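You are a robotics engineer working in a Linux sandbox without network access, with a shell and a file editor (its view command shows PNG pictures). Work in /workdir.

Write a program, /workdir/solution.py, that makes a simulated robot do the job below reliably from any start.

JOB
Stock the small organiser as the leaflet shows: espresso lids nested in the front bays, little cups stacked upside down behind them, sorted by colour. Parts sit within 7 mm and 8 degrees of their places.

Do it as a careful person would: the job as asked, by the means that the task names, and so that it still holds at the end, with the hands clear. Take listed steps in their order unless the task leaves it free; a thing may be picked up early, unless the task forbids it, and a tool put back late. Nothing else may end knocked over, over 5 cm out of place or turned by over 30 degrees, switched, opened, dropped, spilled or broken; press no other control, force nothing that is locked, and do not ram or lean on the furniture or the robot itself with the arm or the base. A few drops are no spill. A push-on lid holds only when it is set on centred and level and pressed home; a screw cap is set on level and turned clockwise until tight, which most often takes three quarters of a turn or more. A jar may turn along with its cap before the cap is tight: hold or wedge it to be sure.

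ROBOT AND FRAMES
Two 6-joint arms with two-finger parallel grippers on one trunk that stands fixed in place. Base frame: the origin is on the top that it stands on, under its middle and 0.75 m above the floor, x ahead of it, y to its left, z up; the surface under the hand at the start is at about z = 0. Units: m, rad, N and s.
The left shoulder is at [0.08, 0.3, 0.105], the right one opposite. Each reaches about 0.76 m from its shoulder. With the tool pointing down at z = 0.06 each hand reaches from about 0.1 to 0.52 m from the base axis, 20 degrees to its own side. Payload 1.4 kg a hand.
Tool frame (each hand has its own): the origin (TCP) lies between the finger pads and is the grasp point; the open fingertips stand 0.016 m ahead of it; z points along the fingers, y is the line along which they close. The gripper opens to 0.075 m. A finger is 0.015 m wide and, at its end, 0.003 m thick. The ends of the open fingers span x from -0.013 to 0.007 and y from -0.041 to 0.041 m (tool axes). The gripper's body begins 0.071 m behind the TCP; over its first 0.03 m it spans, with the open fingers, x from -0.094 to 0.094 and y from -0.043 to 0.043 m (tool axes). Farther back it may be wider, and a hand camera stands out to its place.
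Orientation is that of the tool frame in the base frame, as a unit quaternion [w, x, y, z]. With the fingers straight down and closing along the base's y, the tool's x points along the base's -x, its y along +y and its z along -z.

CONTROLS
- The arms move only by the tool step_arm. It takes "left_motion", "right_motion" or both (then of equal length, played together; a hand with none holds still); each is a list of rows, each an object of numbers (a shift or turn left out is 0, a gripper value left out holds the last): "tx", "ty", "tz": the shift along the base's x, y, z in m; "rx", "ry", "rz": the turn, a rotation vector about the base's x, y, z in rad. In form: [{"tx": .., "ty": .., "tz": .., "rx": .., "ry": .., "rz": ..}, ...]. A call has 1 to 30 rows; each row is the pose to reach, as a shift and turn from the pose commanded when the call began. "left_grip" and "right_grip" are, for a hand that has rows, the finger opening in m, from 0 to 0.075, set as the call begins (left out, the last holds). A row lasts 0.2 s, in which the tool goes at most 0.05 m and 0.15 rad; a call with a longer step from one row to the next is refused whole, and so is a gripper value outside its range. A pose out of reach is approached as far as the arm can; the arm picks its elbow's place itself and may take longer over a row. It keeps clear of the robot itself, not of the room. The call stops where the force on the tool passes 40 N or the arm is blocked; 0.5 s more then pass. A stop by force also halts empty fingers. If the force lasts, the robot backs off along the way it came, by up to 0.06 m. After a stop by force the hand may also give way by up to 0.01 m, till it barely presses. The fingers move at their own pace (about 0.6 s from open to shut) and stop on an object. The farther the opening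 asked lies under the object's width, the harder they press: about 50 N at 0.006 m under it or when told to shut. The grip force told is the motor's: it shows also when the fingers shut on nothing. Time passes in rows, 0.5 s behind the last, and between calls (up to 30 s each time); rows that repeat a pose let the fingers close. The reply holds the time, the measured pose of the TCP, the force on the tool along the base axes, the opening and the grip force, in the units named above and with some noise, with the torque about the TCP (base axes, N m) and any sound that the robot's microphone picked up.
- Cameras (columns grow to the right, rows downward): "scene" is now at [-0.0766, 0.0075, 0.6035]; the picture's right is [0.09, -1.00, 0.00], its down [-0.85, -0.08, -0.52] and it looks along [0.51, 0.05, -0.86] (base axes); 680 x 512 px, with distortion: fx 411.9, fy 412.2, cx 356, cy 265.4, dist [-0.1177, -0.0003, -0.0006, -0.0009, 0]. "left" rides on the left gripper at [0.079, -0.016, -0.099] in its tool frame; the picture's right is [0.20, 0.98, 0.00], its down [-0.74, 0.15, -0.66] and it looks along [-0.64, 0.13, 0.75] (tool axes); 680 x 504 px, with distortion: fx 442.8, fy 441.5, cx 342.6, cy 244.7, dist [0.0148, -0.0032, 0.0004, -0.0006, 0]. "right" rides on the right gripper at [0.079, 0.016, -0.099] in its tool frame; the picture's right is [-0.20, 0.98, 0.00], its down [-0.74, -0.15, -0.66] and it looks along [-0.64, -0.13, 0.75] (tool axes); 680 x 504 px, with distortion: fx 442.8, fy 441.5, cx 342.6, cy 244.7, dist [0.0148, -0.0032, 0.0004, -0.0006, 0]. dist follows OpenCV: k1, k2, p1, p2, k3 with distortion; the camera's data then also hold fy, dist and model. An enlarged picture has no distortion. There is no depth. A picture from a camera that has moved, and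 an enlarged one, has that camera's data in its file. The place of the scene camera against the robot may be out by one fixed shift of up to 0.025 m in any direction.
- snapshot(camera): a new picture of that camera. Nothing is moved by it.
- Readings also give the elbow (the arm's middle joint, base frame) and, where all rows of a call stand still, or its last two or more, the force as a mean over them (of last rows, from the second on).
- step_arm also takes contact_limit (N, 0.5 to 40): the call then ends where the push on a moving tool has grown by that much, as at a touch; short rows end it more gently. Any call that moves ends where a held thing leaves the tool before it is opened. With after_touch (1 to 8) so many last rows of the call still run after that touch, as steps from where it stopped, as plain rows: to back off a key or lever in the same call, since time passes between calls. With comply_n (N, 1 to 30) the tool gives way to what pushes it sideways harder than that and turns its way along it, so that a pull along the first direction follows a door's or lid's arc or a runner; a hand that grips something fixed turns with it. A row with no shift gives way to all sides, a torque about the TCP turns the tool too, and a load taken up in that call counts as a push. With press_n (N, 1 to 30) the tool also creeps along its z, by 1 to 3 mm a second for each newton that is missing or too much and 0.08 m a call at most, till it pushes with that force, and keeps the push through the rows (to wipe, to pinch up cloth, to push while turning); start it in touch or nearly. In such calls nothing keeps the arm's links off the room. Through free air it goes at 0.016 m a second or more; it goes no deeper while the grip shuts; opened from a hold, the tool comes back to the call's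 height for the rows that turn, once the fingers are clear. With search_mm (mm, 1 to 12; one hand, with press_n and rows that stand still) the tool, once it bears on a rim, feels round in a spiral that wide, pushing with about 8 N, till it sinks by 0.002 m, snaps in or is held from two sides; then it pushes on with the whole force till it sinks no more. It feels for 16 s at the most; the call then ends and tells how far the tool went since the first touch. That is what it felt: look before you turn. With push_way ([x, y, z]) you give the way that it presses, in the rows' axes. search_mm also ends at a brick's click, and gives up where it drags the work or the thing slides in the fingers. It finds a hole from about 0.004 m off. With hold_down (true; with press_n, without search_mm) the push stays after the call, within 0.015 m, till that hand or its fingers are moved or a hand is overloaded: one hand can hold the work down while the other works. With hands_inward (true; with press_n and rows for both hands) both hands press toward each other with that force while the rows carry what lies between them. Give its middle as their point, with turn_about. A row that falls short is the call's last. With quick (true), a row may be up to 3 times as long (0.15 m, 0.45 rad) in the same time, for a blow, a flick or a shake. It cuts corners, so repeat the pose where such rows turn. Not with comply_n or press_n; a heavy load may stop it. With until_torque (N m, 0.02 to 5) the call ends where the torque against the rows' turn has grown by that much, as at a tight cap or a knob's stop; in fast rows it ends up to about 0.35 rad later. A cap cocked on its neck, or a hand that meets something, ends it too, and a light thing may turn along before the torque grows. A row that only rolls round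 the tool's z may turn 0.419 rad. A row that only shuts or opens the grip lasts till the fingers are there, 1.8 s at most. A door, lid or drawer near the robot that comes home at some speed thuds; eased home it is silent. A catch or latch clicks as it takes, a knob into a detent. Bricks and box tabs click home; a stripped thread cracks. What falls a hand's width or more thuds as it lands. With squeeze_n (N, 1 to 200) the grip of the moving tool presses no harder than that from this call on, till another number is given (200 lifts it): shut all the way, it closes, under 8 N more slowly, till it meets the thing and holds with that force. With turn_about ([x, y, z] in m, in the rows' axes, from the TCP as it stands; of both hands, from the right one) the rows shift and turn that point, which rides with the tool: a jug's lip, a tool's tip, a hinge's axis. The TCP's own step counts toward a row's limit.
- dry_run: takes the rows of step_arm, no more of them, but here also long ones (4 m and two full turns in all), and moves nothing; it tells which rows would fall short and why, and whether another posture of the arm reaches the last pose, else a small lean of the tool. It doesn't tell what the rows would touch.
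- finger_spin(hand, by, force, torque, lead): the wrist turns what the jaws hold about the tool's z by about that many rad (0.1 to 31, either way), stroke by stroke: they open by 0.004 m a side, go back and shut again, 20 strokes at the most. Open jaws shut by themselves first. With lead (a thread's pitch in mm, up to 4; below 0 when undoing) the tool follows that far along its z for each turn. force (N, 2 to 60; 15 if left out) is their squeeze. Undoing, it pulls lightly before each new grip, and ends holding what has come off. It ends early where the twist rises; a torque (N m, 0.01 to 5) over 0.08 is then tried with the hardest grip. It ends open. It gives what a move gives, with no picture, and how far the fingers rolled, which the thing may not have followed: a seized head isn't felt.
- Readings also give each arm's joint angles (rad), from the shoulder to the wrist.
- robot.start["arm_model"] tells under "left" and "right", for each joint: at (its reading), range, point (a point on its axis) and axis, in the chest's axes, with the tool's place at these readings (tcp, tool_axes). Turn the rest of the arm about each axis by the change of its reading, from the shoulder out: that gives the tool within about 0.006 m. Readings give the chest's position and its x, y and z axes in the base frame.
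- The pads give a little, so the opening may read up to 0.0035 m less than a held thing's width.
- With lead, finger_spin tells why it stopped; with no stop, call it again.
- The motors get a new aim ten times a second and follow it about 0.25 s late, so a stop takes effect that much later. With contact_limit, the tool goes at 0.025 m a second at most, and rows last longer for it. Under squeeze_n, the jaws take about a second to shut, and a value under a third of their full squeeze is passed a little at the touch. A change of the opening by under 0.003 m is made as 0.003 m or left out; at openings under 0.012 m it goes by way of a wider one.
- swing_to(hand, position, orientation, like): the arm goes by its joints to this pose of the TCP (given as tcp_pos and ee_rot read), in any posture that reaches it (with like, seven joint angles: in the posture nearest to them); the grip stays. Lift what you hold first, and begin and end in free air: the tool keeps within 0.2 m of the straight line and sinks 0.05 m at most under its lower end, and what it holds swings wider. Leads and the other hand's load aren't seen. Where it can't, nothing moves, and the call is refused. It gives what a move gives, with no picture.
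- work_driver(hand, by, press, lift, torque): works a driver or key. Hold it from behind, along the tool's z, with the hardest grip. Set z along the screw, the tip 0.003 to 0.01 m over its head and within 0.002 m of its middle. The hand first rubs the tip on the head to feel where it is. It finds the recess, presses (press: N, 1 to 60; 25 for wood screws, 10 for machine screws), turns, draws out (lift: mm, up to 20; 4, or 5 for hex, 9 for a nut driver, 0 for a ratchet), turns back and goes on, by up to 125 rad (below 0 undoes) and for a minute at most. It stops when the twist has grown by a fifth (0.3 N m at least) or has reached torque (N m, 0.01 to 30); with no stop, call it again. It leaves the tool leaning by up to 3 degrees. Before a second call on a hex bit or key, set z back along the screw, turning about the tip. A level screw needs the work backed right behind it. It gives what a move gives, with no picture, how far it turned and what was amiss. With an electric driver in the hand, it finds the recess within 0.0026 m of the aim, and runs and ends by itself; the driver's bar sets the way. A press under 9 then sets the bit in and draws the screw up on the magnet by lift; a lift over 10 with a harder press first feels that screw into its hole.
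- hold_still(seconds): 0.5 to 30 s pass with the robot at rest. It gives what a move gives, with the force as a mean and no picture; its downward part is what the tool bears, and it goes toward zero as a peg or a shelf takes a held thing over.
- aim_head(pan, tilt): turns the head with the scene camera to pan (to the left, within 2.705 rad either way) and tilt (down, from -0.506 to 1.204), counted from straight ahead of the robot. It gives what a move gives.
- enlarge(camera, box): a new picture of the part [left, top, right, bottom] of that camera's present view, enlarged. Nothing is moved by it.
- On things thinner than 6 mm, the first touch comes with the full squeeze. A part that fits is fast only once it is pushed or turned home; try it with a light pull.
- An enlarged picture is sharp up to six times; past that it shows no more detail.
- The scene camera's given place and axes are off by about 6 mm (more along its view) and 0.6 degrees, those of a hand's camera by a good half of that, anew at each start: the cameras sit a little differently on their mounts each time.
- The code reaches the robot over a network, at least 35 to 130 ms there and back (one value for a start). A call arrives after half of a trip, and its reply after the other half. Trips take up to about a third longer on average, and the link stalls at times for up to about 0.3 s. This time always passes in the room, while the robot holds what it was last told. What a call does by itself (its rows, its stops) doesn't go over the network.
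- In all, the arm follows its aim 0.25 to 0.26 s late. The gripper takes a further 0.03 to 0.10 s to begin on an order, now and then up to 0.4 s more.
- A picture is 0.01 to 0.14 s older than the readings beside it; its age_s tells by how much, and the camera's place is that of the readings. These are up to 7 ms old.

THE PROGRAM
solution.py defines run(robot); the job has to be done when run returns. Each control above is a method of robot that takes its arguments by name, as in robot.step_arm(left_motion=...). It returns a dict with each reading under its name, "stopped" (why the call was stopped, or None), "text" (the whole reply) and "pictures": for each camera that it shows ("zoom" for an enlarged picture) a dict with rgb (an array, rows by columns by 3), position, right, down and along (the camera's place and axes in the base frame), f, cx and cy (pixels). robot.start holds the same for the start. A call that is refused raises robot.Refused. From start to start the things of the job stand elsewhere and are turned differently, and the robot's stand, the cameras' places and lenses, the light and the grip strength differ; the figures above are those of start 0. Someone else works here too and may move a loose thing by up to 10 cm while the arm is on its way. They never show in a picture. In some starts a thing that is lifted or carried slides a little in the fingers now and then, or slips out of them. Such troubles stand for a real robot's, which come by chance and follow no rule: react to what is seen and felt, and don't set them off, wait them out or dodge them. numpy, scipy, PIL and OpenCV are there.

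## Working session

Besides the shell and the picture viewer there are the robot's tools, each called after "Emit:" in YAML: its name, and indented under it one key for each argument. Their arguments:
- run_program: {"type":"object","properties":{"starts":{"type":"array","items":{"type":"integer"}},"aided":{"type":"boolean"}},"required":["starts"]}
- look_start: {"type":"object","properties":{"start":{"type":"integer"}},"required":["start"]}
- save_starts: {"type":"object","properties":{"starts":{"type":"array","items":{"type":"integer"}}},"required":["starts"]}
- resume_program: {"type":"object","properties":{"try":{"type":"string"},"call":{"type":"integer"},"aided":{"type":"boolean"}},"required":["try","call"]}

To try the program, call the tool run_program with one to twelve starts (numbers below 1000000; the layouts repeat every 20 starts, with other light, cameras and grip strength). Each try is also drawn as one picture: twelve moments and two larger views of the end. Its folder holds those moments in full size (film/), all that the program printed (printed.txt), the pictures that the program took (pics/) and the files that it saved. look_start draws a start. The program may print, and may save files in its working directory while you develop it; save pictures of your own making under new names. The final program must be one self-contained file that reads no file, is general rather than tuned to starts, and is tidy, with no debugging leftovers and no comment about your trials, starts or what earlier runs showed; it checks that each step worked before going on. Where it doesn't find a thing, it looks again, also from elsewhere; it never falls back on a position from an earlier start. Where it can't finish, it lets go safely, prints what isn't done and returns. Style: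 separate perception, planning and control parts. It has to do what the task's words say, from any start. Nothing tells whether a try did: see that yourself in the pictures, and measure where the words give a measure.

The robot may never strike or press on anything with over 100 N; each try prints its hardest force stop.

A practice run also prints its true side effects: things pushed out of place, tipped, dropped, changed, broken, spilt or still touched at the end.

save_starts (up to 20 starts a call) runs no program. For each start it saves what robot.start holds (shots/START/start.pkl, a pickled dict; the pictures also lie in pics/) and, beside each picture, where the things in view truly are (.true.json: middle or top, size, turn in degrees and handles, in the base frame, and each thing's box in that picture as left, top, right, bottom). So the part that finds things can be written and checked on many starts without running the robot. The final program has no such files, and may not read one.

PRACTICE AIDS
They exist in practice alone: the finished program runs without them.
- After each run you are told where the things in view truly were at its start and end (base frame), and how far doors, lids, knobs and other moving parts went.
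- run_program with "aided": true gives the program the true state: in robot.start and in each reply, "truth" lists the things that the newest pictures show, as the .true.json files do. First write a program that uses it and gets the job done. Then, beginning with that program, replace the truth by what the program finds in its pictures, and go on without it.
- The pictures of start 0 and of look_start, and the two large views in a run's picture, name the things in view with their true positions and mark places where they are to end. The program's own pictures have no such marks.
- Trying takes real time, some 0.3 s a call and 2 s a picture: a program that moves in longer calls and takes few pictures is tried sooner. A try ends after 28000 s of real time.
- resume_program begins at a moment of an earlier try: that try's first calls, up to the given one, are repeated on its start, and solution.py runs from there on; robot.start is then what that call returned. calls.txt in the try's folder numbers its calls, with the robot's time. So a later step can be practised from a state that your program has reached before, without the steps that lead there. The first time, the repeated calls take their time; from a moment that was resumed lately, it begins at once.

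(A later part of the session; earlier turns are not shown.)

Emit:
run_program:
  starts: [49,53,54,55,56,57,58,59,60,61]
  aided: true

```text
start 49: the program ran to its end; ended at 1121 s after 732 calls; force stops 0; side effects: none; picture: runs/019_start49/film.png
truly, at the start (base frame, m): small organiser middle [0.332, -0.075, 0.033], turned -90.0 degrees; little paper cup middle [0.45, -0.239, 0.031], turned -112.0 degrees; little paper cup middle [0.437, 0.183, 0.031], turned -45.0 degrees; little paper cup middle [0.455, 0.085, 0.031], turned -70.0 degrees; little paper cup middle [0.483, -0.346, 0.031], turned 3.0 degrees; espresso lid middle [0.227, -0.276, 0.008], turned -51.0 degrees; espresso lid middle [0.349, -0.323, 0.008], turned 9.0 degrees; espresso lid middle [0.339, 0.183, 0.008], turned 116.0 degrees; espresso lid middle [0.232, 0.085, 0.008], turned -155.0 degrees; espresso lid middle [0.345, 0.089, 0.008], turned -130.0 degrees; espresso lid middle [0.232, 0.185, 0.008], turned -44.0 degrees; espresso lid middle [0.349, -0.238, 0.008], turned 36.0 degrees; cup lid middle [0.346, 0.287, 0.041], turned 120.0 degrees; cup lid middle [0.346, 0.287, 0.035], turned 30.0 degrees; cup lid middle [0.346, 0.287, 0.029], turned -60.0 degrees; paper cup middle [0.526, 0.287, 0.157], turned 157.0 degrees
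truly, at the end (base frame, m): small organiser middle [0.332, -0.075, 0.033], turned -90.0 degrees; little paper cup middle [0.368, -0.028, 0.059], turned -89.0 degrees; little paper cup middle [0.368, -0.028, 0.071], turned 91.0 degrees; little paper cup middle [0.367, -0.125, 0.071], turned -89.0 degrees; little paper cup middle [0.367, -0.125, 0.059], turned 91.0 degrees; espresso lid middle [0.292, -0.123, 0.019], turned -90.0 degrees; espresso lid middle [0.291, -0.123, 0.029], turned -89.0 degrees; espresso lid middle [0.291, -0.123, 0.024], turned -90.0 degrees; espresso lid middle [0.284, 0.078, 0.008], turned 117.0 degrees; espresso lid middle [0.294, -0.024, 0.014], turned -90.0 degrees; espresso lid middle [0.294, -0.024, 0.019], turned -90.0 degrees; sponge middle [0.035, -0.57, 0.016]; cup lid middle [0.265, -0.425, 0.009], turned 10.0 degrees; teaspoon middle [0.155, -0.6, 0.007], turned -82.0 degrees; cup lid middle [0.265, -0.55, 0.009], turned -60.0 degrees; mug middle [0.235, -0.695, 0.048], turned -110.0 degrees
Trying again, because the black lid at (0.241, 0.072) is not there.
Trying again, because the left arm stopped: stopped in row 8 (left hand): the held thing left the tool; the commanded pose is now the measured one.
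Drawing back again, because the white lid is not in the hand.
Trying again, because none of the white lids can be found or reached.
Trying again, because none of the white lids can be found or reached.
Trying again, because none of the white lids can be found or reached.
Trying again, because none of the white lids can be found or reached.
Trying again, because none of the white lids can be found or reached.
Trying again, because none of the white lids can be found or reached.
Trying again, because none of the white lids can be found or reached.
Not done: 1 of the white lids not in place.

start 53: the program ran to its end; ended at 915 s after 671 calls; force stops 0; side effects: none; picture: runs/019_start53/film.png
truly, at the start (base frame, m): small organiser middle [0.332, 0.025, 0.033], turned -90.0 degrees; little paper cup middle [0.447, -0.138, 0.031], turned -115.0 degrees; little paper cup middle [0.548, 0.281, 0.031], turned -40.0 degrees; little paper cup middle [0.442, 0.187, 0.031], turned -65.0 degrees; little paper cup middle [0.432, -0.269, 0.031], turned -4.0 degrees; espresso lid middle [0.225, -0.161, 0.008], turned -37.0 degrees; espresso lid middle [0.332, -0.23, 0.008], turned 33.0 degrees; espresso lid middle [0.339, 0.283, 0.008], turned 116.0 degrees; espresso lid middle [0.247, 0.19, 0.008], turned -161.0 degrees; espresso lid middle [0.345, 0.189, 0.008], turned -130.0 degrees; espresso lid middle [0.225, 0.291, 0.008], turned -60.0 degrees; espresso lid middle [0.349, -0.138, 0.008], turned 36.0 degrees; cup lid middle [0.346, 0.387, 0.041], turned 120.0 degrees; cup lid middle [0.346, 0.387, 0.035], turned 30.0 degrees; paper cup middle [0.39, -0.42, 0.065], turned -70.0 degrees; paper cup middle [0.526, 0.388, 0.157], turned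 157.0 degrees
truly, at the end (base frame, m): small organiser middle [0.332, 0.025, 0.033], turned -90.0 degrees; little paper cup middle [0.368, 0.074, 0.059], turned -92.0 degrees; little paper cup middle [0.368, 0.074, 0.071], turned -92.0 degrees; little paper cup middle [0.369, -0.022, 0.071], turned -88.0 degrees; little paper cup middle [0.369, -0.022, 0.059], turned 92.0 degrees; espresso lid middle [0.294, -0.025, 0.019], turned -90.0 degrees; espresso lid middle [0.294, -0.024, 0.024], turned -90.0 degrees; espresso lid middle [0.242, 0.032, 0.028], turned -93.0 degrees; espresso lid middle [0.345, 0.189, 0.008], turned -130.0 degrees; espresso lid middle [0.225, 0.291, 0.008], turned -60.0 degrees; espresso lid middle [0.349, -0.138, 0.008], turned 36.0 degrees; sponge middle [0.035, -0.47, 0.016]; teaspoon middle [0.155, -0.5, 0.007], turned -82.0 degrees; mug middle [0.235, -0.595, 0.048], turned -110.0 degrees; cup lid middle [0.265, -0.45, 0.009], turned -60.0 degrees; cup lid middle [0.265, -0.325, 0.009], turned 10.0 degrees
Trying again, because the left arm stopped: stopped in row 11 (left hand): the held thing left the tool; the commanded pose is now the measured one.
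Drawing back again, because the black lid is not in the hand.
Trying again, because none of the black lids can be found or reached.
Trying again, because none of the black lids can be found or reached.
Trying again, because none of the black lids can be found or reached.
Trying again, because none of the black lids can be found or reached.
Trying again, because none of the black lids can be found or reached.
Trying again, because none of the black lids can be found or reached.
Trying again, because none of the black lids can be found or reached.
Not done: 1 of the black lids not in place.
Not done: 3 of the white lids not in place.

start 54: the program ran to its end; ended at 765 s after 479 calls; force stops 0; side effects: none; picture: runs/019_start54/film.png
truly, at the start (base frame, m): small organiser middle [0.332, 0.025, 0.033], turned -90.0 degrees; little paper cup middle [0.447, -0.138, 0.031], turned -115.0 degrees; little paper cup middle [0.437, 0.283, 0.031], turned -45.0 degrees; little paper cup middle [0.466, 0.186, 0.031], turned -70.0 degrees; little paper cup middle [0.439, -0.261, 0.031], turned 14.0 degrees; espresso lid middle [0.233, -0.151, 0.008], turned -40.0 degrees; espresso lid middle [0.332, -0.23, 0.008], turned 33.0 degrees; espresso lid middle [0.339, 0.283, 0.008], turned 116.0 degrees; espresso lid middle [0.25, 0.191, 0.008], turned -171.0 degrees; espresso lid middle [0.345, 0.189, 0.008], turned -130.0 degrees; espresso lid middle [0.222, 0.288, 0.008], turned -67.0 degrees; espresso lid middle [0.349, -0.138, 0.008], turned 36.0 degrees; cup lid middle [0.346, 0.387, 0.041], turned 120.0 degrees; cup lid middle [0.346, 0.387, 0.035], turned 30.0 degrees; paper cup middle [0.39, -0.42, 0.065], turned -70.0 degrees; paper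 cup middle [0.526, 0.388, 0.157], turned 157.0 degrees
truly, at the end (base frame, m): small organiser middle [0.332, 0.025, 0.033], turned -90.0 degrees; little paper cup middle [0.369, 0.074, 0.059], turned -89.0 degrees; little paper cup middle [0.369, 0.074, 0.071], turned -89.0 degrees; little paper cup middle [0.369, -0.026, 0.071], turned -90.0 degrees; little paper cup middle [0.369, -0.026, 0.059], turned 90.0 degrees; espresso lid middle [0.294, -0.025, 0.019], turned -89.0 degrees; espresso lid middle [0.294, -0.025, 0.024], turned -90.0 degrees; espresso lid middle [0.293, -0.025, 0.029], turned -90.0 degrees; espresso lid middle [0.294, -0.024, 0.014], turned -90.0 degrees; espresso lid middle [0.293, 0.074, 0.014], turned -90.0 degrees; espresso lid middle [0.293, 0.074, 0.019], turned -91.0 degrees; espresso lid middle [0.293, 0.074, 0.024], turned -90.0 degrees; sponge middle [0.035, -0.47, 0.016]; teaspoon middle [0.155, -0.5, 0.007], turned -82.0 degrees; mug middle [0.235, -0.595, 0.048], turned -110.0 degrees; cup lid middle [0.265, -0.45, 0.009], turned -60.0 degrees
Trying again, because the white lid at (0.351, 0.186) is turned otherwise than it seemed.

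start 55: the program ran to its end; ended at 988 s after 604 calls; force stops 0; side effects: none; picture: runs/019_start55/film.png
truly, at the start (base frame, m): small organiser middle [0.332, 0.025, 0.033], turned -90.0 degrees; little paper cup middle [0.447, -0.138, 0.031], turned -115.0 degrees; little paper cup middle [0.437, 0.283, 0.031], turned -45.0 degrees; little paper cup middle [0.454, 0.18, 0.031], turned -73.0 degrees; little paper cup middle [0.491, -0.258, 0.031], turned 24.0 degrees; espresso lid middle [0.232, -0.184, 0.008], turned -39.0 degrees; espresso lid middle [0.368, -0.26, 0.008], turned 37.0 degrees; espresso lid middle [0.339, 0.283, 0.008], turned 116.0 degrees; espresso lid middle [0.247, 0.19, 0.008], turned -161.0 degrees; espresso lid middle [0.345, 0.189, 0.008], turned -130.0 degrees; espresso lid middle [0.244, 0.285, 0.008], turned -47.0 degrees; espresso lid middle [0.349, -0.138, 0.008], turned 36.0 degrees; cup lid middle [0.346, 0.387, 0.041], turned 120.0 degrees; cup lid middle [0.346, 0.387, 0.035], turned 30.0 degrees; paper cup middle [0.39, -0.42, 0.065], turned -70.0 degrees; paper cup middle [0.526, 0.388, 0.157], turned 157.0 degrees
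truly, at the end (base frame, m): small organiser middle [0.331, 0.025, 0.033], turned -90.0 degrees; little paper cup middle [0.367, 0.074, 0.059], turned -91.0 degrees; little paper cup middle [0.366, 0.074, 0.071], turned -91.0 degrees; little paper cup middle [0.368, -0.026, 0.071], turned -90.0 degrees; little paper cup middle [0.368, -0.026, 0.059], turned 90.0 degrees; espresso lid middle [0.294, -0.021, 0.024], turned -89.0 degrees; espresso lid middle [0.294, -0.021, 0.019], turned -92.0 degrees; espresso lid middle [0.294, -0.021, 0.029], turned -89.0 degrees; espresso lid middle [0.295, -0.022, 0.014], turned -90.0 degrees; espresso lid middle [0.292, 0.074, 0.019], turned -90.0 degrees; espresso lid middle [0.293, 0.074, 0.014], turned -90.0 degrees; espresso lid middle [0.292, 0.074, 0.024], turned -90.0 degrees; sponge middle [0.035, -0.47, 0.016]; teaspoon middle [0.155, -0.5, 0.007], turned -82.0 degrees; mug middle [0.235, -0.595, 0.048], turned -110.0 degrees; cup lid middle [0.265, -0.45, 0.009], turned -60.0 degrees
The brown cup at (0.380, -0.037) does not sit well.
The brown cup at (0.378, -0.039) does not sit well.
The brown cup at (0.379, -0.040) does not sit well.
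The brown cup at (0.380, -0.040) does not sit well.
Trying again, because the brown cup at (0.150, 0.000) is not there.

start 56: the program ran to its end; ended at 806 s after 486 calls; force stops 0; side effects: none; picture: runs/019_start56/film.png
truly, at the start (base frame, m): small organiser middle [0.332, 0.025, 0.033], turned -90.0 degrees; little paper cup middle [0.447, -0.138, 0.031], turned -115.0 degrees; little paper cup middle [0.437, 0.283, 0.031], turned -45.0 degrees; little paper cup middle [0.45, 0.184, 0.031], turned -65.0 degrees; little paper cup middle [0.444, -0.244, 0.031], turned 3.0 degrees; espresso lid middle [0.241, -0.152, 0.008], turned -49.0 degrees; espresso lid middle [0.332, -0.23, 0.008], turned 33.0 degrees; espresso lid middle [0.339, 0.283, 0.008], turned 116.0 degrees; espresso lid middle [0.235, 0.187, 0.008], turned -158.0 degrees; espresso lid middle [0.345, 0.189, 0.008], turned -130.0 degrees; espresso lid middle [0.222, 0.3, 0.008], turned -53.0 degrees; espresso lid middle [0.349, -0.138, 0.008], turned 36.0 degrees; cup lid middle [0.346, 0.387, 0.041], turned 120.0 degrees; cup lid middle [0.346, 0.387, 0.035], turned 30.0 degrees; paper cup middle [0.39, -0.42, 0.065], turned -70.0 degrees; paper cup middle [0.526, 0.388, 0.157], turned 157.0 degrees
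truly, at the end (base frame, m): small organiser middle [0.332, 0.025, 0.033], turned -90.0 degrees; little paper cup middle [0.369, 0.075, 0.059], turned -90.0 degrees; little paper cup middle [0.369, 0.075, 0.071], turned 90.0 degrees; little paper cup middle [0.368, -0.024, 0.071], turned -91.0 degrees; little paper cup middle [0.368, -0.024, 0.059], turned 89.0 degrees; espresso lid middle [0.296, -0.027, 0.019], turned -89.0 degrees; espresso lid middle [0.294, -0.028, 0.025], turned -89.0 degrees; espresso lid middle [0.293, -0.029, 0.03], turned -90.0 degrees; espresso lid middle [0.295, -0.027, 0.014], turned -88.0 degrees; espresso lid middle [0.293, 0.075, 0.019], turned -91.0 degrees; espresso lid middle [0.293, 0.075, 0.014], turned -90.0 degrees; espresso lid middle [0.292, 0.075, 0.024], turned -90.0 degrees; teaspoon middle [0.155, -0.5, 0.007], turned -82.0 degrees; sponge middle [0.035, -0.47, 0.016]; mug middle [0.235, -0.595, 0.048], turned -110.0 degrees; cup lid middle [0.265, -0.45, 0.009], turned -60.0 degrees
Trying again, because the white lid at (0.332, 0.201) is not there.

start 57: the program ran to its end; ended at 847 s after 502 calls; force stops 0; side effects: none; picture: runs/019_start57/film.png
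truly, at the start (base frame, m): small organiser middle [0.323, 0.026, 0.033], turned -90.0 degrees; little paper cup middle [0.45, -0.132, 0.031], turned -100.0 degrees; little paper cup middle [0.437, 0.283, 0.031], turned -45.0 degrees; little paper cup middle [0.46, 0.169, 0.031], turned -66.0 degrees; little paper cup middle [0.48, -0.255, 0.031], turned 42.0 degrees; espresso lid middle [0.237, -0.157, 0.008], turned -48.0 degrees; espresso lid middle [0.332, -0.23, 0.008], turned 33.0 degrees; espresso lid middle [0.339, 0.283, 0.008], turned 116.0 degrees; espresso lid middle [0.247, 0.19, 0.008], turned -161.0 degrees; espresso lid middle [0.35, 0.189, 0.008], turned -131.0 degrees; espresso lid middle [0.244, 0.285, 0.008], turned -47.0 degrees; espresso lid middle [0.349, -0.138, 0.008], turned 36.0 degrees; cup lid middle [0.346, 0.387, 0.041], turned 120.0 degrees; cup lid middle [0.346, 0.387, 0.035], turned 30.0 degrees; paper cup middle [0.39, -0.42, 0.065], turned -70.0 degrees; paper cup middle [0.526, 0.388, 0.157], turned 157.0 degrees
truly, at the end (base frame, m): small organiser middle [0.322, 0.025, 0.033], turned -90.0 degrees; little paper cup middle [0.36, 0.073, 0.059], turned -89.0 degrees; little paper cup middle [0.36, 0.073, 0.071], turned -89.0 degrees; little paper cup middle [0.358, -0.025, 0.071], turned -90.0 degrees; little paper cup middle [0.358, -0.025, 0.059], turned 90.0 degrees; espresso lid middle [0.283, -0.024, 0.014], turned -90.0 degrees; espresso lid middle [0.283, -0.024, 0.019], turned -90.0 degrees; espresso lid middle [0.284, -0.024, 0.029], turned -90.0 degrees; espresso lid middle [0.284, -0.024, 0.024], turned -90.0 degrees; espresso lid middle [0.285, 0.072, 0.014], turned -91.0 degrees; espresso lid middle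 [0.285, 0.072, 0.024], turned -89.0 degrees; espresso lid middle [0.285, 0.072, 0.019], turned -91.0 degrees; sponge middle [0.035, -0.47, 0.016]; teaspoon middle [0.155, -0.5, 0.007], turned -82.0 degrees; cup lid middle [0.265, -0.45, 0.009], turned -60.0 degrees; mug middle [0.235, -0.595, 0.048], turned -110.0 degrees
Trying again, because the white lid at (0.363, 0.166) is not there.

start 58: the program ran to its end; ended at 683 s after 432 calls; force stops 0; side effects: none; picture: runs/019_start58/film.png
truly, at the start (base frame, m): small organiser middle [0.332, 0.025, 0.033], turned -90.0 degrees; little paper cup middle [0.447, -0.138, 0.031], turned -115.0 degrees; little paper cup middle [0.437, 0.283, 0.031], turned -45.0 degrees; little paper cup middle [0.448, 0.187, 0.031], turned -65.0 degrees; little paper cup middle [0.483, -0.264, 0.031], turned -8.0 degrees; espresso lid middle [0.224, -0.145, 0.008], turned -60.0 degrees; espresso lid middle [0.356, -0.259, 0.008], turned 2.0 degrees; espresso lid middle [0.339, 0.283, 0.008], turned 116.0 degrees; espresso lid middle [0.247, 0.186, 0.008], turned -161.0 degrees; espresso lid middle [0.345, 0.189, 0.008], turned -130.0 degrees; espresso lid middle [0.225, 0.298, 0.008], turned -43.0 degrees; espresso lid middle [0.346, -0.16, 0.008], turned 33.0 degrees; cup lid middle [0.346, 0.387, 0.041], turned 120.0 degrees; cup lid middle [0.346, 0.387, 0.035], turned 30.0 degrees; paper cup middle [0.39, -0.42, 0.065], turned -70.0 degrees; paper cup middle [0.526, 0.388, 0.157], turned 157.0 degrees
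truly, at the end (base frame, m): small organiser middle [0.331, 0.025, 0.033], turned -90.0 degrees; little paper cup middle [0.369, 0.074, 0.059], turned -89.0 degrees; little paper cup middle [0.369, 0.074, 0.071], turned 91.0 degrees; little paper cup middle [0.367, -0.024, 0.059], turned -90.0 degrees; little paper cup middle [0.368, -0.024, 0.071], turned 90.0 degrees; espresso lid middle [0.295, -0.022, 0.019], turned -89.0 degrees; espresso lid middle [0.295, -0.022, 0.024], turned -89.0 degrees; espresso lid middle [0.295, -0.021, 0.029], turned -88.0 degrees; espresso lid middle [0.295, -0.022, 0.014], turned -93.0 degrees; espresso lid middle [0.294, 0.073, 0.024], turned -88.0 degrees; espresso lid middle [0.294, 0.074, 0.014], turned -91.0 degrees; espresso lid middle [0.293, 0.074, 0.019], turned -89.0 degrees; teaspoon middle [0.155, -0.5, 0.007], turned -82.0 degrees; sponge middle [0.035, -0.47, 0.016]; mug middle [0.235, -0.595, 0.048], turned -110.0 degrees; cup lid middle [0.265, -0.45, 0.009], turned -60.0 degrees
Trying again, because the white cup at (0.190, 0.040) is not there.

start 59: the program ran to its end; ended at 723 s after 446 calls; force stops 0; side effects: none; picture: runs/019_start59/film.png
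truly, at the start (base frame, m): small organiser middle [0.332, 0.025, 0.033], turned -90.0 degrees; little paper cup middle [0.447, -0.138, 0.031], turned -115.0 degrees; little paper cup middle [0.437, 0.283, 0.031], turned -45.0 degrees; little paper cup middle [0.442, 0.187, 0.031], turned -65.0 degrees; little paper cup middle [0.476, -0.254, 0.031], turned 27.0 degrees; espresso lid middle [0.223, -0.156, 0.008], turned -55.0 degrees; espresso lid middle [0.32, -0.228, 0.008], turned 1.0 degrees; espresso lid middle [0.339, 0.283, 0.008], turned 116.0 degrees; espresso lid middle [0.246, 0.189, 0.008], turned -160.0 degrees; espresso lid middle [0.345, 0.189, 0.008], turned -130.0 degrees; espresso lid middle [0.244, 0.285, 0.008], turned -47.0 degrees; espresso lid middle [0.349, -0.138, 0.008], turned 36.0 degrees; cup lid middle [0.346, 0.387, 0.041], turned 120.0 degrees; cup lid middle [0.346, 0.387, 0.035], turned 30.0 degrees; paper cup middle [0.39, -0.42, 0.065], turned -70.0 degrees; paper cup middle [0.526, 0.388, 0.157], turned 157.0 degrees
truly, at the end (base frame, m): small organiser middle [0.332, 0.025, 0.033], turned -90.0 degrees; little paper cup middle [0.37, 0.074, 0.059], turned -91.0 degrees; little paper cup middle [0.37, 0.074, 0.071], turned 89.0 degrees; little paper cup middle [0.368, -0.024, 0.071], turned -89.0 degrees; little paper cup middle [0.368, -0.024, 0.059], turned 91.0 degrees; espresso lid middle [0.294, -0.026, 0.019], turned -91.0 degrees; espresso lid middle [0.294, -0.026, 0.024], turned -91.0 degrees; espresso lid middle [0.295, -0.026, 0.029], turned -89.0 degrees; espresso lid middle [0.294, -0.025, 0.014], turned -90.0 degrees; espresso lid middle [0.292, 0.075, 0.019], turned -89.0 degrees; espresso lid middle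 [0.292, 0.075, 0.014], turned -90.0 degrees; espresso lid middle [0.292, 0.074, 0.024], turned -90.0 degrees; teaspoon middle [0.155, -0.5, 0.007], turned -82.0 degrees; mug middle [0.235, -0.595, 0.048], turned -110.0 degrees; sponge middle [0.035, -0.47, 0.016]; cup lid middle [0.265, -0.45, 0.009], turned -60.0 degrees

start 60: the program ran to its end; ended at 876 s after 518 calls; force stops 0; side effects: none; picture: runs/019_start60/film.png
truly, at the start (base frame, m): small organiser middle [0.332, 0.025, 0.033], turned -90.0 degrees; little paper cup middle [0.447, -0.138, 0.031], turned -115.0 degrees; little paper cup middle [0.437, 0.283, 0.031], turned -45.0 degrees; little paper cup middle [0.457, 0.183, 0.031], turned -66.0 degrees; little paper cup middle [0.462, -0.26, 0.031], turned 4.0 degrees; espresso lid middle [0.238, -0.161, 0.008], turned -60.0 degrees; espresso lid middle [0.332, -0.23, 0.008], turned 33.0 degrees; espresso lid middle [0.339, 0.283, 0.008], turned 116.0 degrees; espresso lid middle [0.247, 0.19, 0.008], turned -161.0 degrees; espresso lid middle [0.345, 0.189, 0.008], turned -130.0 degrees; espresso lid middle [0.226, 0.287, 0.008], turned -62.0 degrees; espresso lid middle [0.349, -0.138, 0.008], turned 36.0 degrees; cup lid middle [0.346, 0.387, 0.041], turned 120.0 degrees; cup lid middle [0.346, 0.387, 0.035], turned 30.0 degrees; paper cup middle [0.39, -0.42, 0.065], turned -70.0 degrees; paper cup middle [0.526, 0.388, 0.157], turned 157.0 degrees
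truly, at the end (base frame, m): small organiser middle [0.331, 0.024, 0.033], turned -90.0 degrees; little paper cup middle [0.368, 0.074, 0.059], turned -90.0 degrees; little paper cup middle [0.368, 0.074, 0.071], turned -90.0 degrees; little paper cup middle [0.367, -0.025, 0.071], turned -89.0 degrees; little paper cup middle [0.367, -0.025, 0.059], turned 91.0 degrees; espresso lid middle [0.293, -0.025, 0.019], turned -89.0 degrees; espresso lid middle [0.292, -0.024, 0.029], turned -90.0 degrees; espresso lid middle [0.292, -0.024, 0.024], turned -90.0 degrees; espresso lid middle [0.293, -0.025, 0.014], turned -89.0 degrees; espresso lid middle [0.293, 0.074, 0.014], turned -90.0 degrees; espresso lid middle [0.291, 0.074, 0.024], turned -90.0 degrees; espresso lid middle [0.292, 0.074, 0.019], turned -89.0 degrees; sponge middle [0.035, -0.47, 0.016]; teaspoon middle [0.155, -0.5, 0.007], turned -82.0 degrees; mug middle [0.235, -0.595, 0.048], turned -110.0 degrees; cup lid middle [0.265, -0.45, 0.009], turned -60.0 degrees
Trying again, because the black lid at (0.149, -0.025) is not there.

start 61: the program ran to its end; ended at 1231 s after 726 calls; force stops 0; side effects: none; picture: runs/019_start61/film.png
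truly, at the start (base frame, m): small organiser middle [0.282, 0.025, 0.033], turned -90.0 degrees; little paper cup middle [0.397, -0.138, 0.031], turned -115.0 degrees; little paper cup middle [0.387, 0.283, 0.031], turned -45.0 degrees; little paper cup middle [0.392, 0.187, 0.031], turned -65.0 degrees; little paper cup middle [0.391, -0.23, 0.031], turned 4.0 degrees; espresso lid middle [0.177, -0.14, 0.008], turned -70.0 degrees; espresso lid middle [0.282, -0.23, 0.008], turned 33.0 degrees; espresso lid middle [0.289, 0.283, 0.008], turned 116.0 degrees; espresso lid middle [0.187, 0.189, 0.008], turned -164.0 degrees; espresso lid middle [0.295, 0.189, 0.008], turned -130.0 degrees; espresso lid middle [0.176, 0.293, 0.008], turned -56.0 degrees; espresso lid middle [0.299, -0.138, 0.008], turned 36.0 degrees; paper cup middle [0.34, -0.42, 0.065], turned -70.0 degrees; paper cup middle [0.476, 0.387, 0.157], turned 157.0 degrees; paper cup middle [0.476, 0.387, 0.173], turned 112.0 degrees; cup lid middle [0.296, 0.387, 0.041], turned 120.0 degrees
truly, at the end (base frame, m): small organiser middle [0.282, 0.025, 0.033], turned -90.0 degrees; little paper cup middle [0.322, 0.071, 0.059], turned -90.0 degrees; little paper cup middle [0.322, 0.071, 0.071], turned 90.0 degrees; little paper cup middle [0.317, -0.027, 0.059], turned -91.0 degrees; little paper cup middle [0.317, -0.027, 0.071], turned 89.0 degrees; espresso lid middle [0.243, -0.025, 0.019], turned -90.0 degrees; espresso lid middle [0.244, -0.024, 0.014], turned -90.0 degrees; espresso lid middle [0.243, -0.026, 0.024], turned -89.0 degrees; espresso lid middle [0.243, -0.026, 0.029], turned -90.0 degrees; espresso lid middle [0.245, 0.073, 0.019], turned -90.0 degrees; espresso lid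 middle [0.176, 0.293, 0.008], turned -56.0 degrees; espresso lid middle [0.245, 0.073, 0.014], turned -89.0 degrees; teaspoon middle [0.105, -0.5, 0.007], turned -82.0 degrees; mug middle [0.185, -0.595, 0.048], turned -110.0 degrees; cup lid middle [0.215, -0.45, 0.009], turned -60.0 degrees; sponge middle [-0.015, -0.47, 0.016]
Trying again, because the white cup at (0.389, 0.283) is turned otherwise than it seemed.
Trying again, because the white cup at (0.389, 0.283) is turned otherwise than it seemed.
Trying again, because the white cup at (0.389, 0.283) is turned otherwise than it seemed.
Trying again, because the white cup at (0.389, 0.283) is turned otherwise than it seemed.
The white cup at (0.316, 0.069) does not sit well.
Trying again, because the white cup at (0.316, 0.069) is turned otherwise than it seemed.
The white cup at (0.316, 0.069) does not sit well.
The white cup at (0.315, 0.067) does not sit well.
The white cup at (0.316, 0.067) does not sit well.
The white cup at (0.321, 0.070) does not sit well.
Trying again, because the black lid is not in the hand.
Trying again, because the left arm does not get to where it should.
Trying again, because the left arm does not get to where it should.
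Trying again, because the left arm does not get to where it should.
Trying again, because the left arm does not get to where it should.
Trying again, because the left arm does not get to where it should.
Trying again, because the left arm does not get to where it should.
Trying again, because the left arm does not get to where it should.
Not done: 1 of the white lids not in place.
```

```bash
cd /workdir; grep -n '!!' runs/019_start49/dev.txt | head -5; L=$(grep -n 'held thing left the tool; the commanded pose is now the measured one.$' runs/019_start49/dev.txt | head -1 | cut -d: -f1); sed -n "$((L-30)),$((L+60))p" runs/019_start49/dev.txt | grep -v TRUE | cut -c1-190
```

```text
318:334 t550 !! Trying again, because the black lid at (0.241, 0.072) is not there.
476:459 t759 !! Trying again, because the left arm stopped: stopped in row 8 (left hand): the held thing left the tool; the commanded pose is now the measured one.
478:460 t759 !! Drawing back again, because the white lid is not in the hand.
569:582 t928 !! Trying again, because none of the white lids can be found or reached.
590:607 t961 !! Trying again, because none of the white lids can be found or reached.
440 t724 open gap 68.5/0.1 Fz -0.3
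446 t734 insp s0.77 v1.00 [-0.  0. -0. -0. -0. -0.]
446 t734 bay s0.84 v1.00 [-0.5  1.9  0.3 -0.  -0.8  0. ] mark 0 {'part': 'white lid at (0.303, -0.039)', 'anyhow': False}
446 t734 bay s0.84 v1.00 [-1.8  0.  -0.3  0.1  1.9  0. ] mark 0 {'part': 'white cup at (0.376, -0.042)', 'anyhow': False}
446 t734 top {'bay': 'white cups', 'dev': np.float64(0.06)}
446 t734 bay s0.86 v1.00 [-0.9  0.5 -0.1  0.5  0.9  0. ] mark 0 {'part': 'brown cup at (0.374, -0.139)', 'anyhow': False}
446 t734 top {'bay': 'brown cups', 'dev': np.float64(0.01)}
446 t734 bay s0.84 v1.00 [-0.2 -0.1 -0.2 -0.2  1.2  0. ] mark 0 {'part': 'black lid at (0.297, -0.135)', 'anyhow': False}
446 t734 top {'bay': 'black lids', 'dev': np.float64(0.04)}
446 t734 judge {'dev': np.float64(0.29)}
446 t734 survey org [340.4 -88.4] -0.5 loose 2 all True 
446 t734 MOVE white lid at (0.355, 0.075) left lean 31 yaw -36 -> 4 BAY cost 10.5
448 t745 locate s0.78 v1.00 [ 2.5 -1.1 -1.4  0.  -0.3 -0. ] {'again': False}
448 t745 mark mark 1
452 t749 locate s0.64 v1.00 [-1.7 -0.9  1.5 -0.1  0.4 -0. ] {'again': True}
452 t749 mark mark 1
453 t750 down [  0.6   0.9 -10.4   0.3   0.2   0.4] gap 74.5/0.0 Fz 0.6
454 t751 down [ 0.3 -0.5 -0.5 -0.1  0.2 -0.2] gap 74.5/0.0 Fz 0.3
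456 t753 grip [-0.6 -0.9  0.5 -0.   0.2 -0.1] gap 64.0/13.5 Fz 0.7
458 t754 held s0.70 v0.91 [ 3.3 -0.6 -0.6  0.2 -0.3 -4. ] gap 64.0/14.3 Fz -2.4 mark -4
459 t759 STOP gap 61.5/0.0 Fz 1.2 {'stop': 'stopped in row 8 (left hand): the held thing left the tool; the commanded pose is now the measured one'}
459 t759 !! Trying again, because the left arm stopped: stopped in row 8 (left hand): the held thing left the tool; the commanded pose is now the measured one.
460 t759 held? s0.27 v0.82 [-3.4 -6.3  9.1  3.4 -0.6 -0. ] gap 61.5/0.0 Fz 1.2 mark None
460 t759 !! Drawing back again, because the white lid is not in the hand.
464 t766 insp s0.77 v1.00 [-0. -0. -0. -0. -0. -0.]
486 t790 bay s0.84 v1.00 [-1.8  0.1 -0.2  0.1  1.9  0. ] mark 0 {'part': 'white cup at (0.376, -0.042)', 'anyhow': False}
486 t790 top {'bay': 'white cups', 'dev': np.float64(0.05)}
486 t790 bay s0.86 v1.00 [-0.9  0.5 -0.   0.4  0.9  0. ] mark -1 {'part': 'brown cup at (0.374, -0.139)', 'anyhow': False}
486 t790 top {'bay': 'brown cups', 'dev': np.float64(0.12)}
486 t790 bay s0.84 v1.00 [-0.2 -0.1 -0.2 -0.2  1.2  0. ] mark 0 {'part': 'black lid at (0.297, -0.135)', 'anyhow': False}
486 t790 top {'bay': 'black lids', 'dev': np.float64(0.04)}
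486 t790 bay s0.84 v1.00 [-0.  -0.   0.3 -0.1 -0.7 -0. ] mark 0 {'part': 'white lid at (0.302, -0.037)', 'anyhow': False}
486 t790 top {'bay': 'white lids', 'dev': np.float64(0.05)}
486 t790 survey org [340.4 -88.4] -0.5 loose 1 all False 
486 t790 MOVE white lid at (0.356, -0.251) right lean 17 yaw 76 -> 45 [170.   0.] cost 11.1
489 t810 locate s0.67 v1.00 [-0.7  1.  -1.1 -0.2 -1.5  0.1] {'again': False}
489 t810 mark mark -1
492 t813 locate s0.56 v1.00 [-0.5 -0.4  0.8  0.  -0.3  0. ] {'again': True}
492 t813 mark mark 3
493 t814 down [ 0.  -0.1 -7.9  0.3  0.2  0.5] gap 75.0/0.0 Fz 0.1
494 t815 down [-0.3  0.2 -0.7 -0.1 -0.2 -0.3] gap 75.0/0.1 Fz 1.7
496 t817 grip [-0.6  0.2 -0.6  0.  -0.2 -0.3] gap 64.3/12.8 Fz 3.0
498 t818 held s0.64 v0.88 [ 0.7  0.4  0.3 -0.3  0.3 -4. ] gap 64.3/13.3 Fz -1.6 mark -4
500 t824 held s0.57 v0.89 [-0.  -0.1 -0.4 -0.9  0.5  0. ] gap 64.3/13.3 Fz 0.3 mark 0
501 t825 down [-0.7  2.3 -7.9  0.2  0.1 -0.2] gap 64.3/13.3 Fz 1.2
502 t827 down [ 0.2 -0.  -0.4  0.2  0.2 -0.3] gap 64.3/13.7 Fz 0.8
503 t828 open gap 75.0/0.1 Fz 0.9
509 t836 insp s0.77 v1.00 [ 0.  0. -0. -0. -0. -0.]
532 t859 bay s0.82 v1.00 [-1.8  0.2 -0.3  0.2  1.9  0. ] mark 0 {'part': 'white cup at (0.376, -0.042)', 'anyhow': False}
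532 t859 top {'bay': 'white cups', 'dev': np.float64(0.07)}
532 t859 bay s0.87 v1.00 [-0.8  0.4 -0.   0.4  0.8  0. ] mark 0 {'part': 'brown cup at (0.374, -0.139)', 'anyhow': False}
532 t859 top {'bay': 'brown cups', 'dev': np.float64(0.02)}
532 t859 bay s0.84 v1.00 [-0.2 -0.1 -0.2 -0.2  1.2  0. ] mark 0 {'part': 'black lid at (0.297, -0.135)', 'anyhow': False}
532 t859 top {'bay': 'black lids', 'dev': np.float64(0.04)}
532 t859 bay s0.84 v1.00 [-0.1 -0.1  0.4 -0.2 -0.6 -0. ] mark 0 {'part': 'white lid at (0.302, -0.037)', 'anyhow': False}
532 t859 top {'bay': 'white lids', 'dev': np.float64(0.06)}
532 t859 survey org [340.4 -88.4] -0.5 loose 1 all False 
532 t859 MOVE white lid at (0.170, 0.000) right lean 17 yaw 95 -> -1 BAY cost 7.3
535 t874 locate s0.63 v1.00 [-2.4 -0.7 -0.6 -0.  -1.9 -0. ] {'again': False}
535 t874 mark mark 3
537 t876 locate s0.57 v1.00 [ 1.3  0.1  0.6 -0.5  0.  -0. ] {'again': True}
537 t876 mark mark -1
538 t878 down [ 0.9 -1.2 -8.6 -0.5 -0.1 -0.4] gap 75.0/0.0 Fz 0.2
```

```bash
cd /workdir; L=$(grep -n 'held thing left the tool; the commanded pose is now the measured one.$' runs/019_start53/dev.txt | head -1 | cut -d: -f1); sed -n "$((L-18)),$((L+40))p" runs/019_start53/dev.txt | cut -c1-190
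```

```text
187 t283 bay s0.92 v1.00 [-0.2 -0.  -0.3 -0.1  0.5  0. ] mark 0 {'part': 'white cup at (0.373, 0.071)', 'anyhow': False}
187 t283 top {'bay': 'white cups', 'dev': np.float64(0.06)}
187 t283 judge {'dev': np.float64(0.43)}
187 t283 survey org [336.9  20.8] 0.6 loose 7 all True 
      TRUE cup [-2.3 -0.5] z 28 yaw -2 tilt 0 
      TRUE cup [-2.3 -0.5] z 40 yaw -2 tilt 0 
      TRUE cup [-1.3  2.5] z 40 yaw 2 tilt 0 
      TRUE cup [-1.3  2.5] z 28 yaw 182 tilt 0
187 t283 MOVE black lid at (0.250, 0.185) left lean 17 yaw -70 -> 1 BAY cost 6.2
189 t297 locate s0.80 v1.00 [ 0.9 -1.6 -4.2 -0.4  2.2  0.2] {'again': False}
189 t297 mark mark -1
192 t299 locate s0.81 v1.00 [-1.   1.6  3.1  0.1  0.6 -0. ] {'again': True}
192 t299 mark mark 1
193 t300 down [ 2.  -1.  -9.3 -0.1  0.1 -0.2] gap 74.9/0.0 Fz 1.3
194 t301 down [ 0.2 -0.2 -0.8 -0.   0.  -0.2] gap 74.9/0.1 Fz 4.3
196 t304 grip [-0.2 -0.3 -0.7 -0.1  0.1 -0.3] gap 64.4/20.9 Fz 7.0
198 t305 held s0.77 v0.86 [ 0.6  0.2  0.1  0.3  0.3 -1. ] gap 64.4/20.7 Fz -1.8 mark -1
199 t309 STOP gap 60.5/0.0 Fz 0.4 {'stop': 'stopped in row 11 (left hand): the held thing left the tool; the commanded pose is now the measured one'}
199 t309 !! Trying again, because the left arm stopped: stopped in row 11 (left hand): the held thing left the tool; the commanded pose is now the measured one.
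200 t309 held? s0.11 v0.89 [-0.9  0.6 -2.9  0.6  2.1  0.1] gap 60.5/0.0 Fz 0.4 mark None
200 t309 !! Drawing back again, because the black lid is not in the hand.
204 t315 insp s0.71 v1.00 [ 0.1  0.1  0.   0.  -0.  -0. ]
227 t334 bay s0.92 v1.00 [-0.2 -0.  -0.3 -0.   0.5  0. ] mark 0 {'part': 'white cup at (0.373, 0.071)', 'anyhow': False}
227 t334 top {'bay': 'white cups', 'dev': np.float64(0.06)}
227 t334 bay s0.78 v1.00 [-2.2  0.1 -0.3  0.1  2.3  0. ] mark 0 {'part': 'brown cup at (0.374, -0.026)', 'anyhow': False}
227 t334 top {'bay': 'brown cups', 'dev': np.float64(0.07)}
227 t334 bay s0.29 v1.00 [-24.4 -24.8  -0.1   0.7   0.8   0. ] mark None {'part': 'black lid at (0.299, -0.029)', 'anyhow': True}
227 t334 bay s0.19 v1.00 [ 32.9 -20.7   0.3   0.4  -0.2  -0. ] mark None {'part': 'black lid at (0.298, 0.070)', 'anyhow': True}
227 t334 survey org [336.9  20.8] 0.6 loose 6 all False 
      TRUE cup [-2.3 -0.5] z 28 yaw -2 tilt 0 
      TRUE cup [-2.3 -0.5] z 40 yaw -2 tilt 0 
      TRUE cup [-1.3  2.5] z 40 yaw 2 tilt 0 
      TRUE cup [-1.3  2.5] z 28 yaw 182 tilt 0 
      TRUE TIPPED {'name': 'espresso lid', 'centre': [0.242, 0.032, 0.028], 'size': [0.065, 0.065, 0.015], 'yaw': -93.0, 'tilt': 44, 'foot_top_z': [-0.006, 0.062]}
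227 t334 MOVE black lid at (0.232, -0.166) right lean 10 yaw 67 -> -8 [ 231.7 -166.4] cost 11.0
229 t352 locate s0.83 v1.00 [ 0.2  2.4 -2.1 -0.2 -0.1 -0. ] {'again': False}
229 t352 mark mark 1
231 t354 locate s0.83 v1.00 [-1.1  0.4  0.5 -0.3 -0.2  0. ] {'again': True}
231 t354 mark mark 0
232 t355 down [ 0.1  0.4 -9.  -0.3 -0.1 -0.4] gap 74.9/0.1 Fz 1.7
233 t356 down [ 0.4 -0.3 -1.6 -0.1  0.   0.1] gap 74.5/0.0 Fz 6.2
235 t358 grip [-0.   0.1 -1.4  0.   0.1  0.2] gap 64.4/21.5 Fz 5.0
237 t359 held s0.81 v0.86 [ 0.1 -0.9  0.6 -0.2 -0.7  0.1] gap 64.4/21.2 Fz -0.7 mark 0
239 t364 held s0.95 v0.85 [-0.4  0.2  0.6  0.5  0.6  0. ] gap 64.4/21.2 Fz 0.0 mark 0
240 t365 down [ 1.3  1.4 -9.2  0.   0.   0.3] gap 64.4/21.4 Fz 0.5
241 t366 down [-0.7 -0.1 -0.6  0.3 -0.1 -0.3] gap 64.4/21.6 Fz 0.8
242 t367 open gap 74.9/0.0 Fz 1.0
248 t377 insp s0.72 v1.00 [ 0.1  0.1 -0.  -0.   0.  -0. ]
272 t397 bay s0.93 v1.00 [-0.2  0.  -0.3 -0.1  0.4  0. ] mark 0 {'part': 'white cup at (0.373, 0.071)', 'anyhow': False}
272 t397 top {'bay': 'white cups', 'dev': np.float64(0.06)}
272 t397 bay s0.82 v1.00 [ 0.6 -0.  -0.1  0.   0.3  0. ] mark 2 {'part': 'brown cup at (0.374, -0.026)', 'anyhow': False}
272 t397 top {'bay': 'brown cups', 'dev': np.float64(0.25)}
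272 t397 bay s0.28 v1.00 [-24.4 -24.8  -0.1   0.    0.5   0. ] mark None {'part': 'black lid at (0.299, -0.029)', 'anyhow': True}
272 t397 bay s0.18 v1.00 [ 29.8 -20.8   0.3   0.4  -2.2   0. ] mark None {'part': 'black lid at (0.298, 0.070)', 'anyhow': True}
272 t397 survey org [336.9  20.8] 0.6 loose 6 all False 
      TRUE cup [-2.3 -0.5] z 28 yaw -2 tilt 0 
      TRUE cup [-2.3 -0.5] z 40 yaw -2 tilt 0 
      TRUE cup [-1.3  2.5] z 40 yaw 2 tilt 0 
      TRUE cup [-1.3  2.5] z 28 yaw 182 tilt 0 
```

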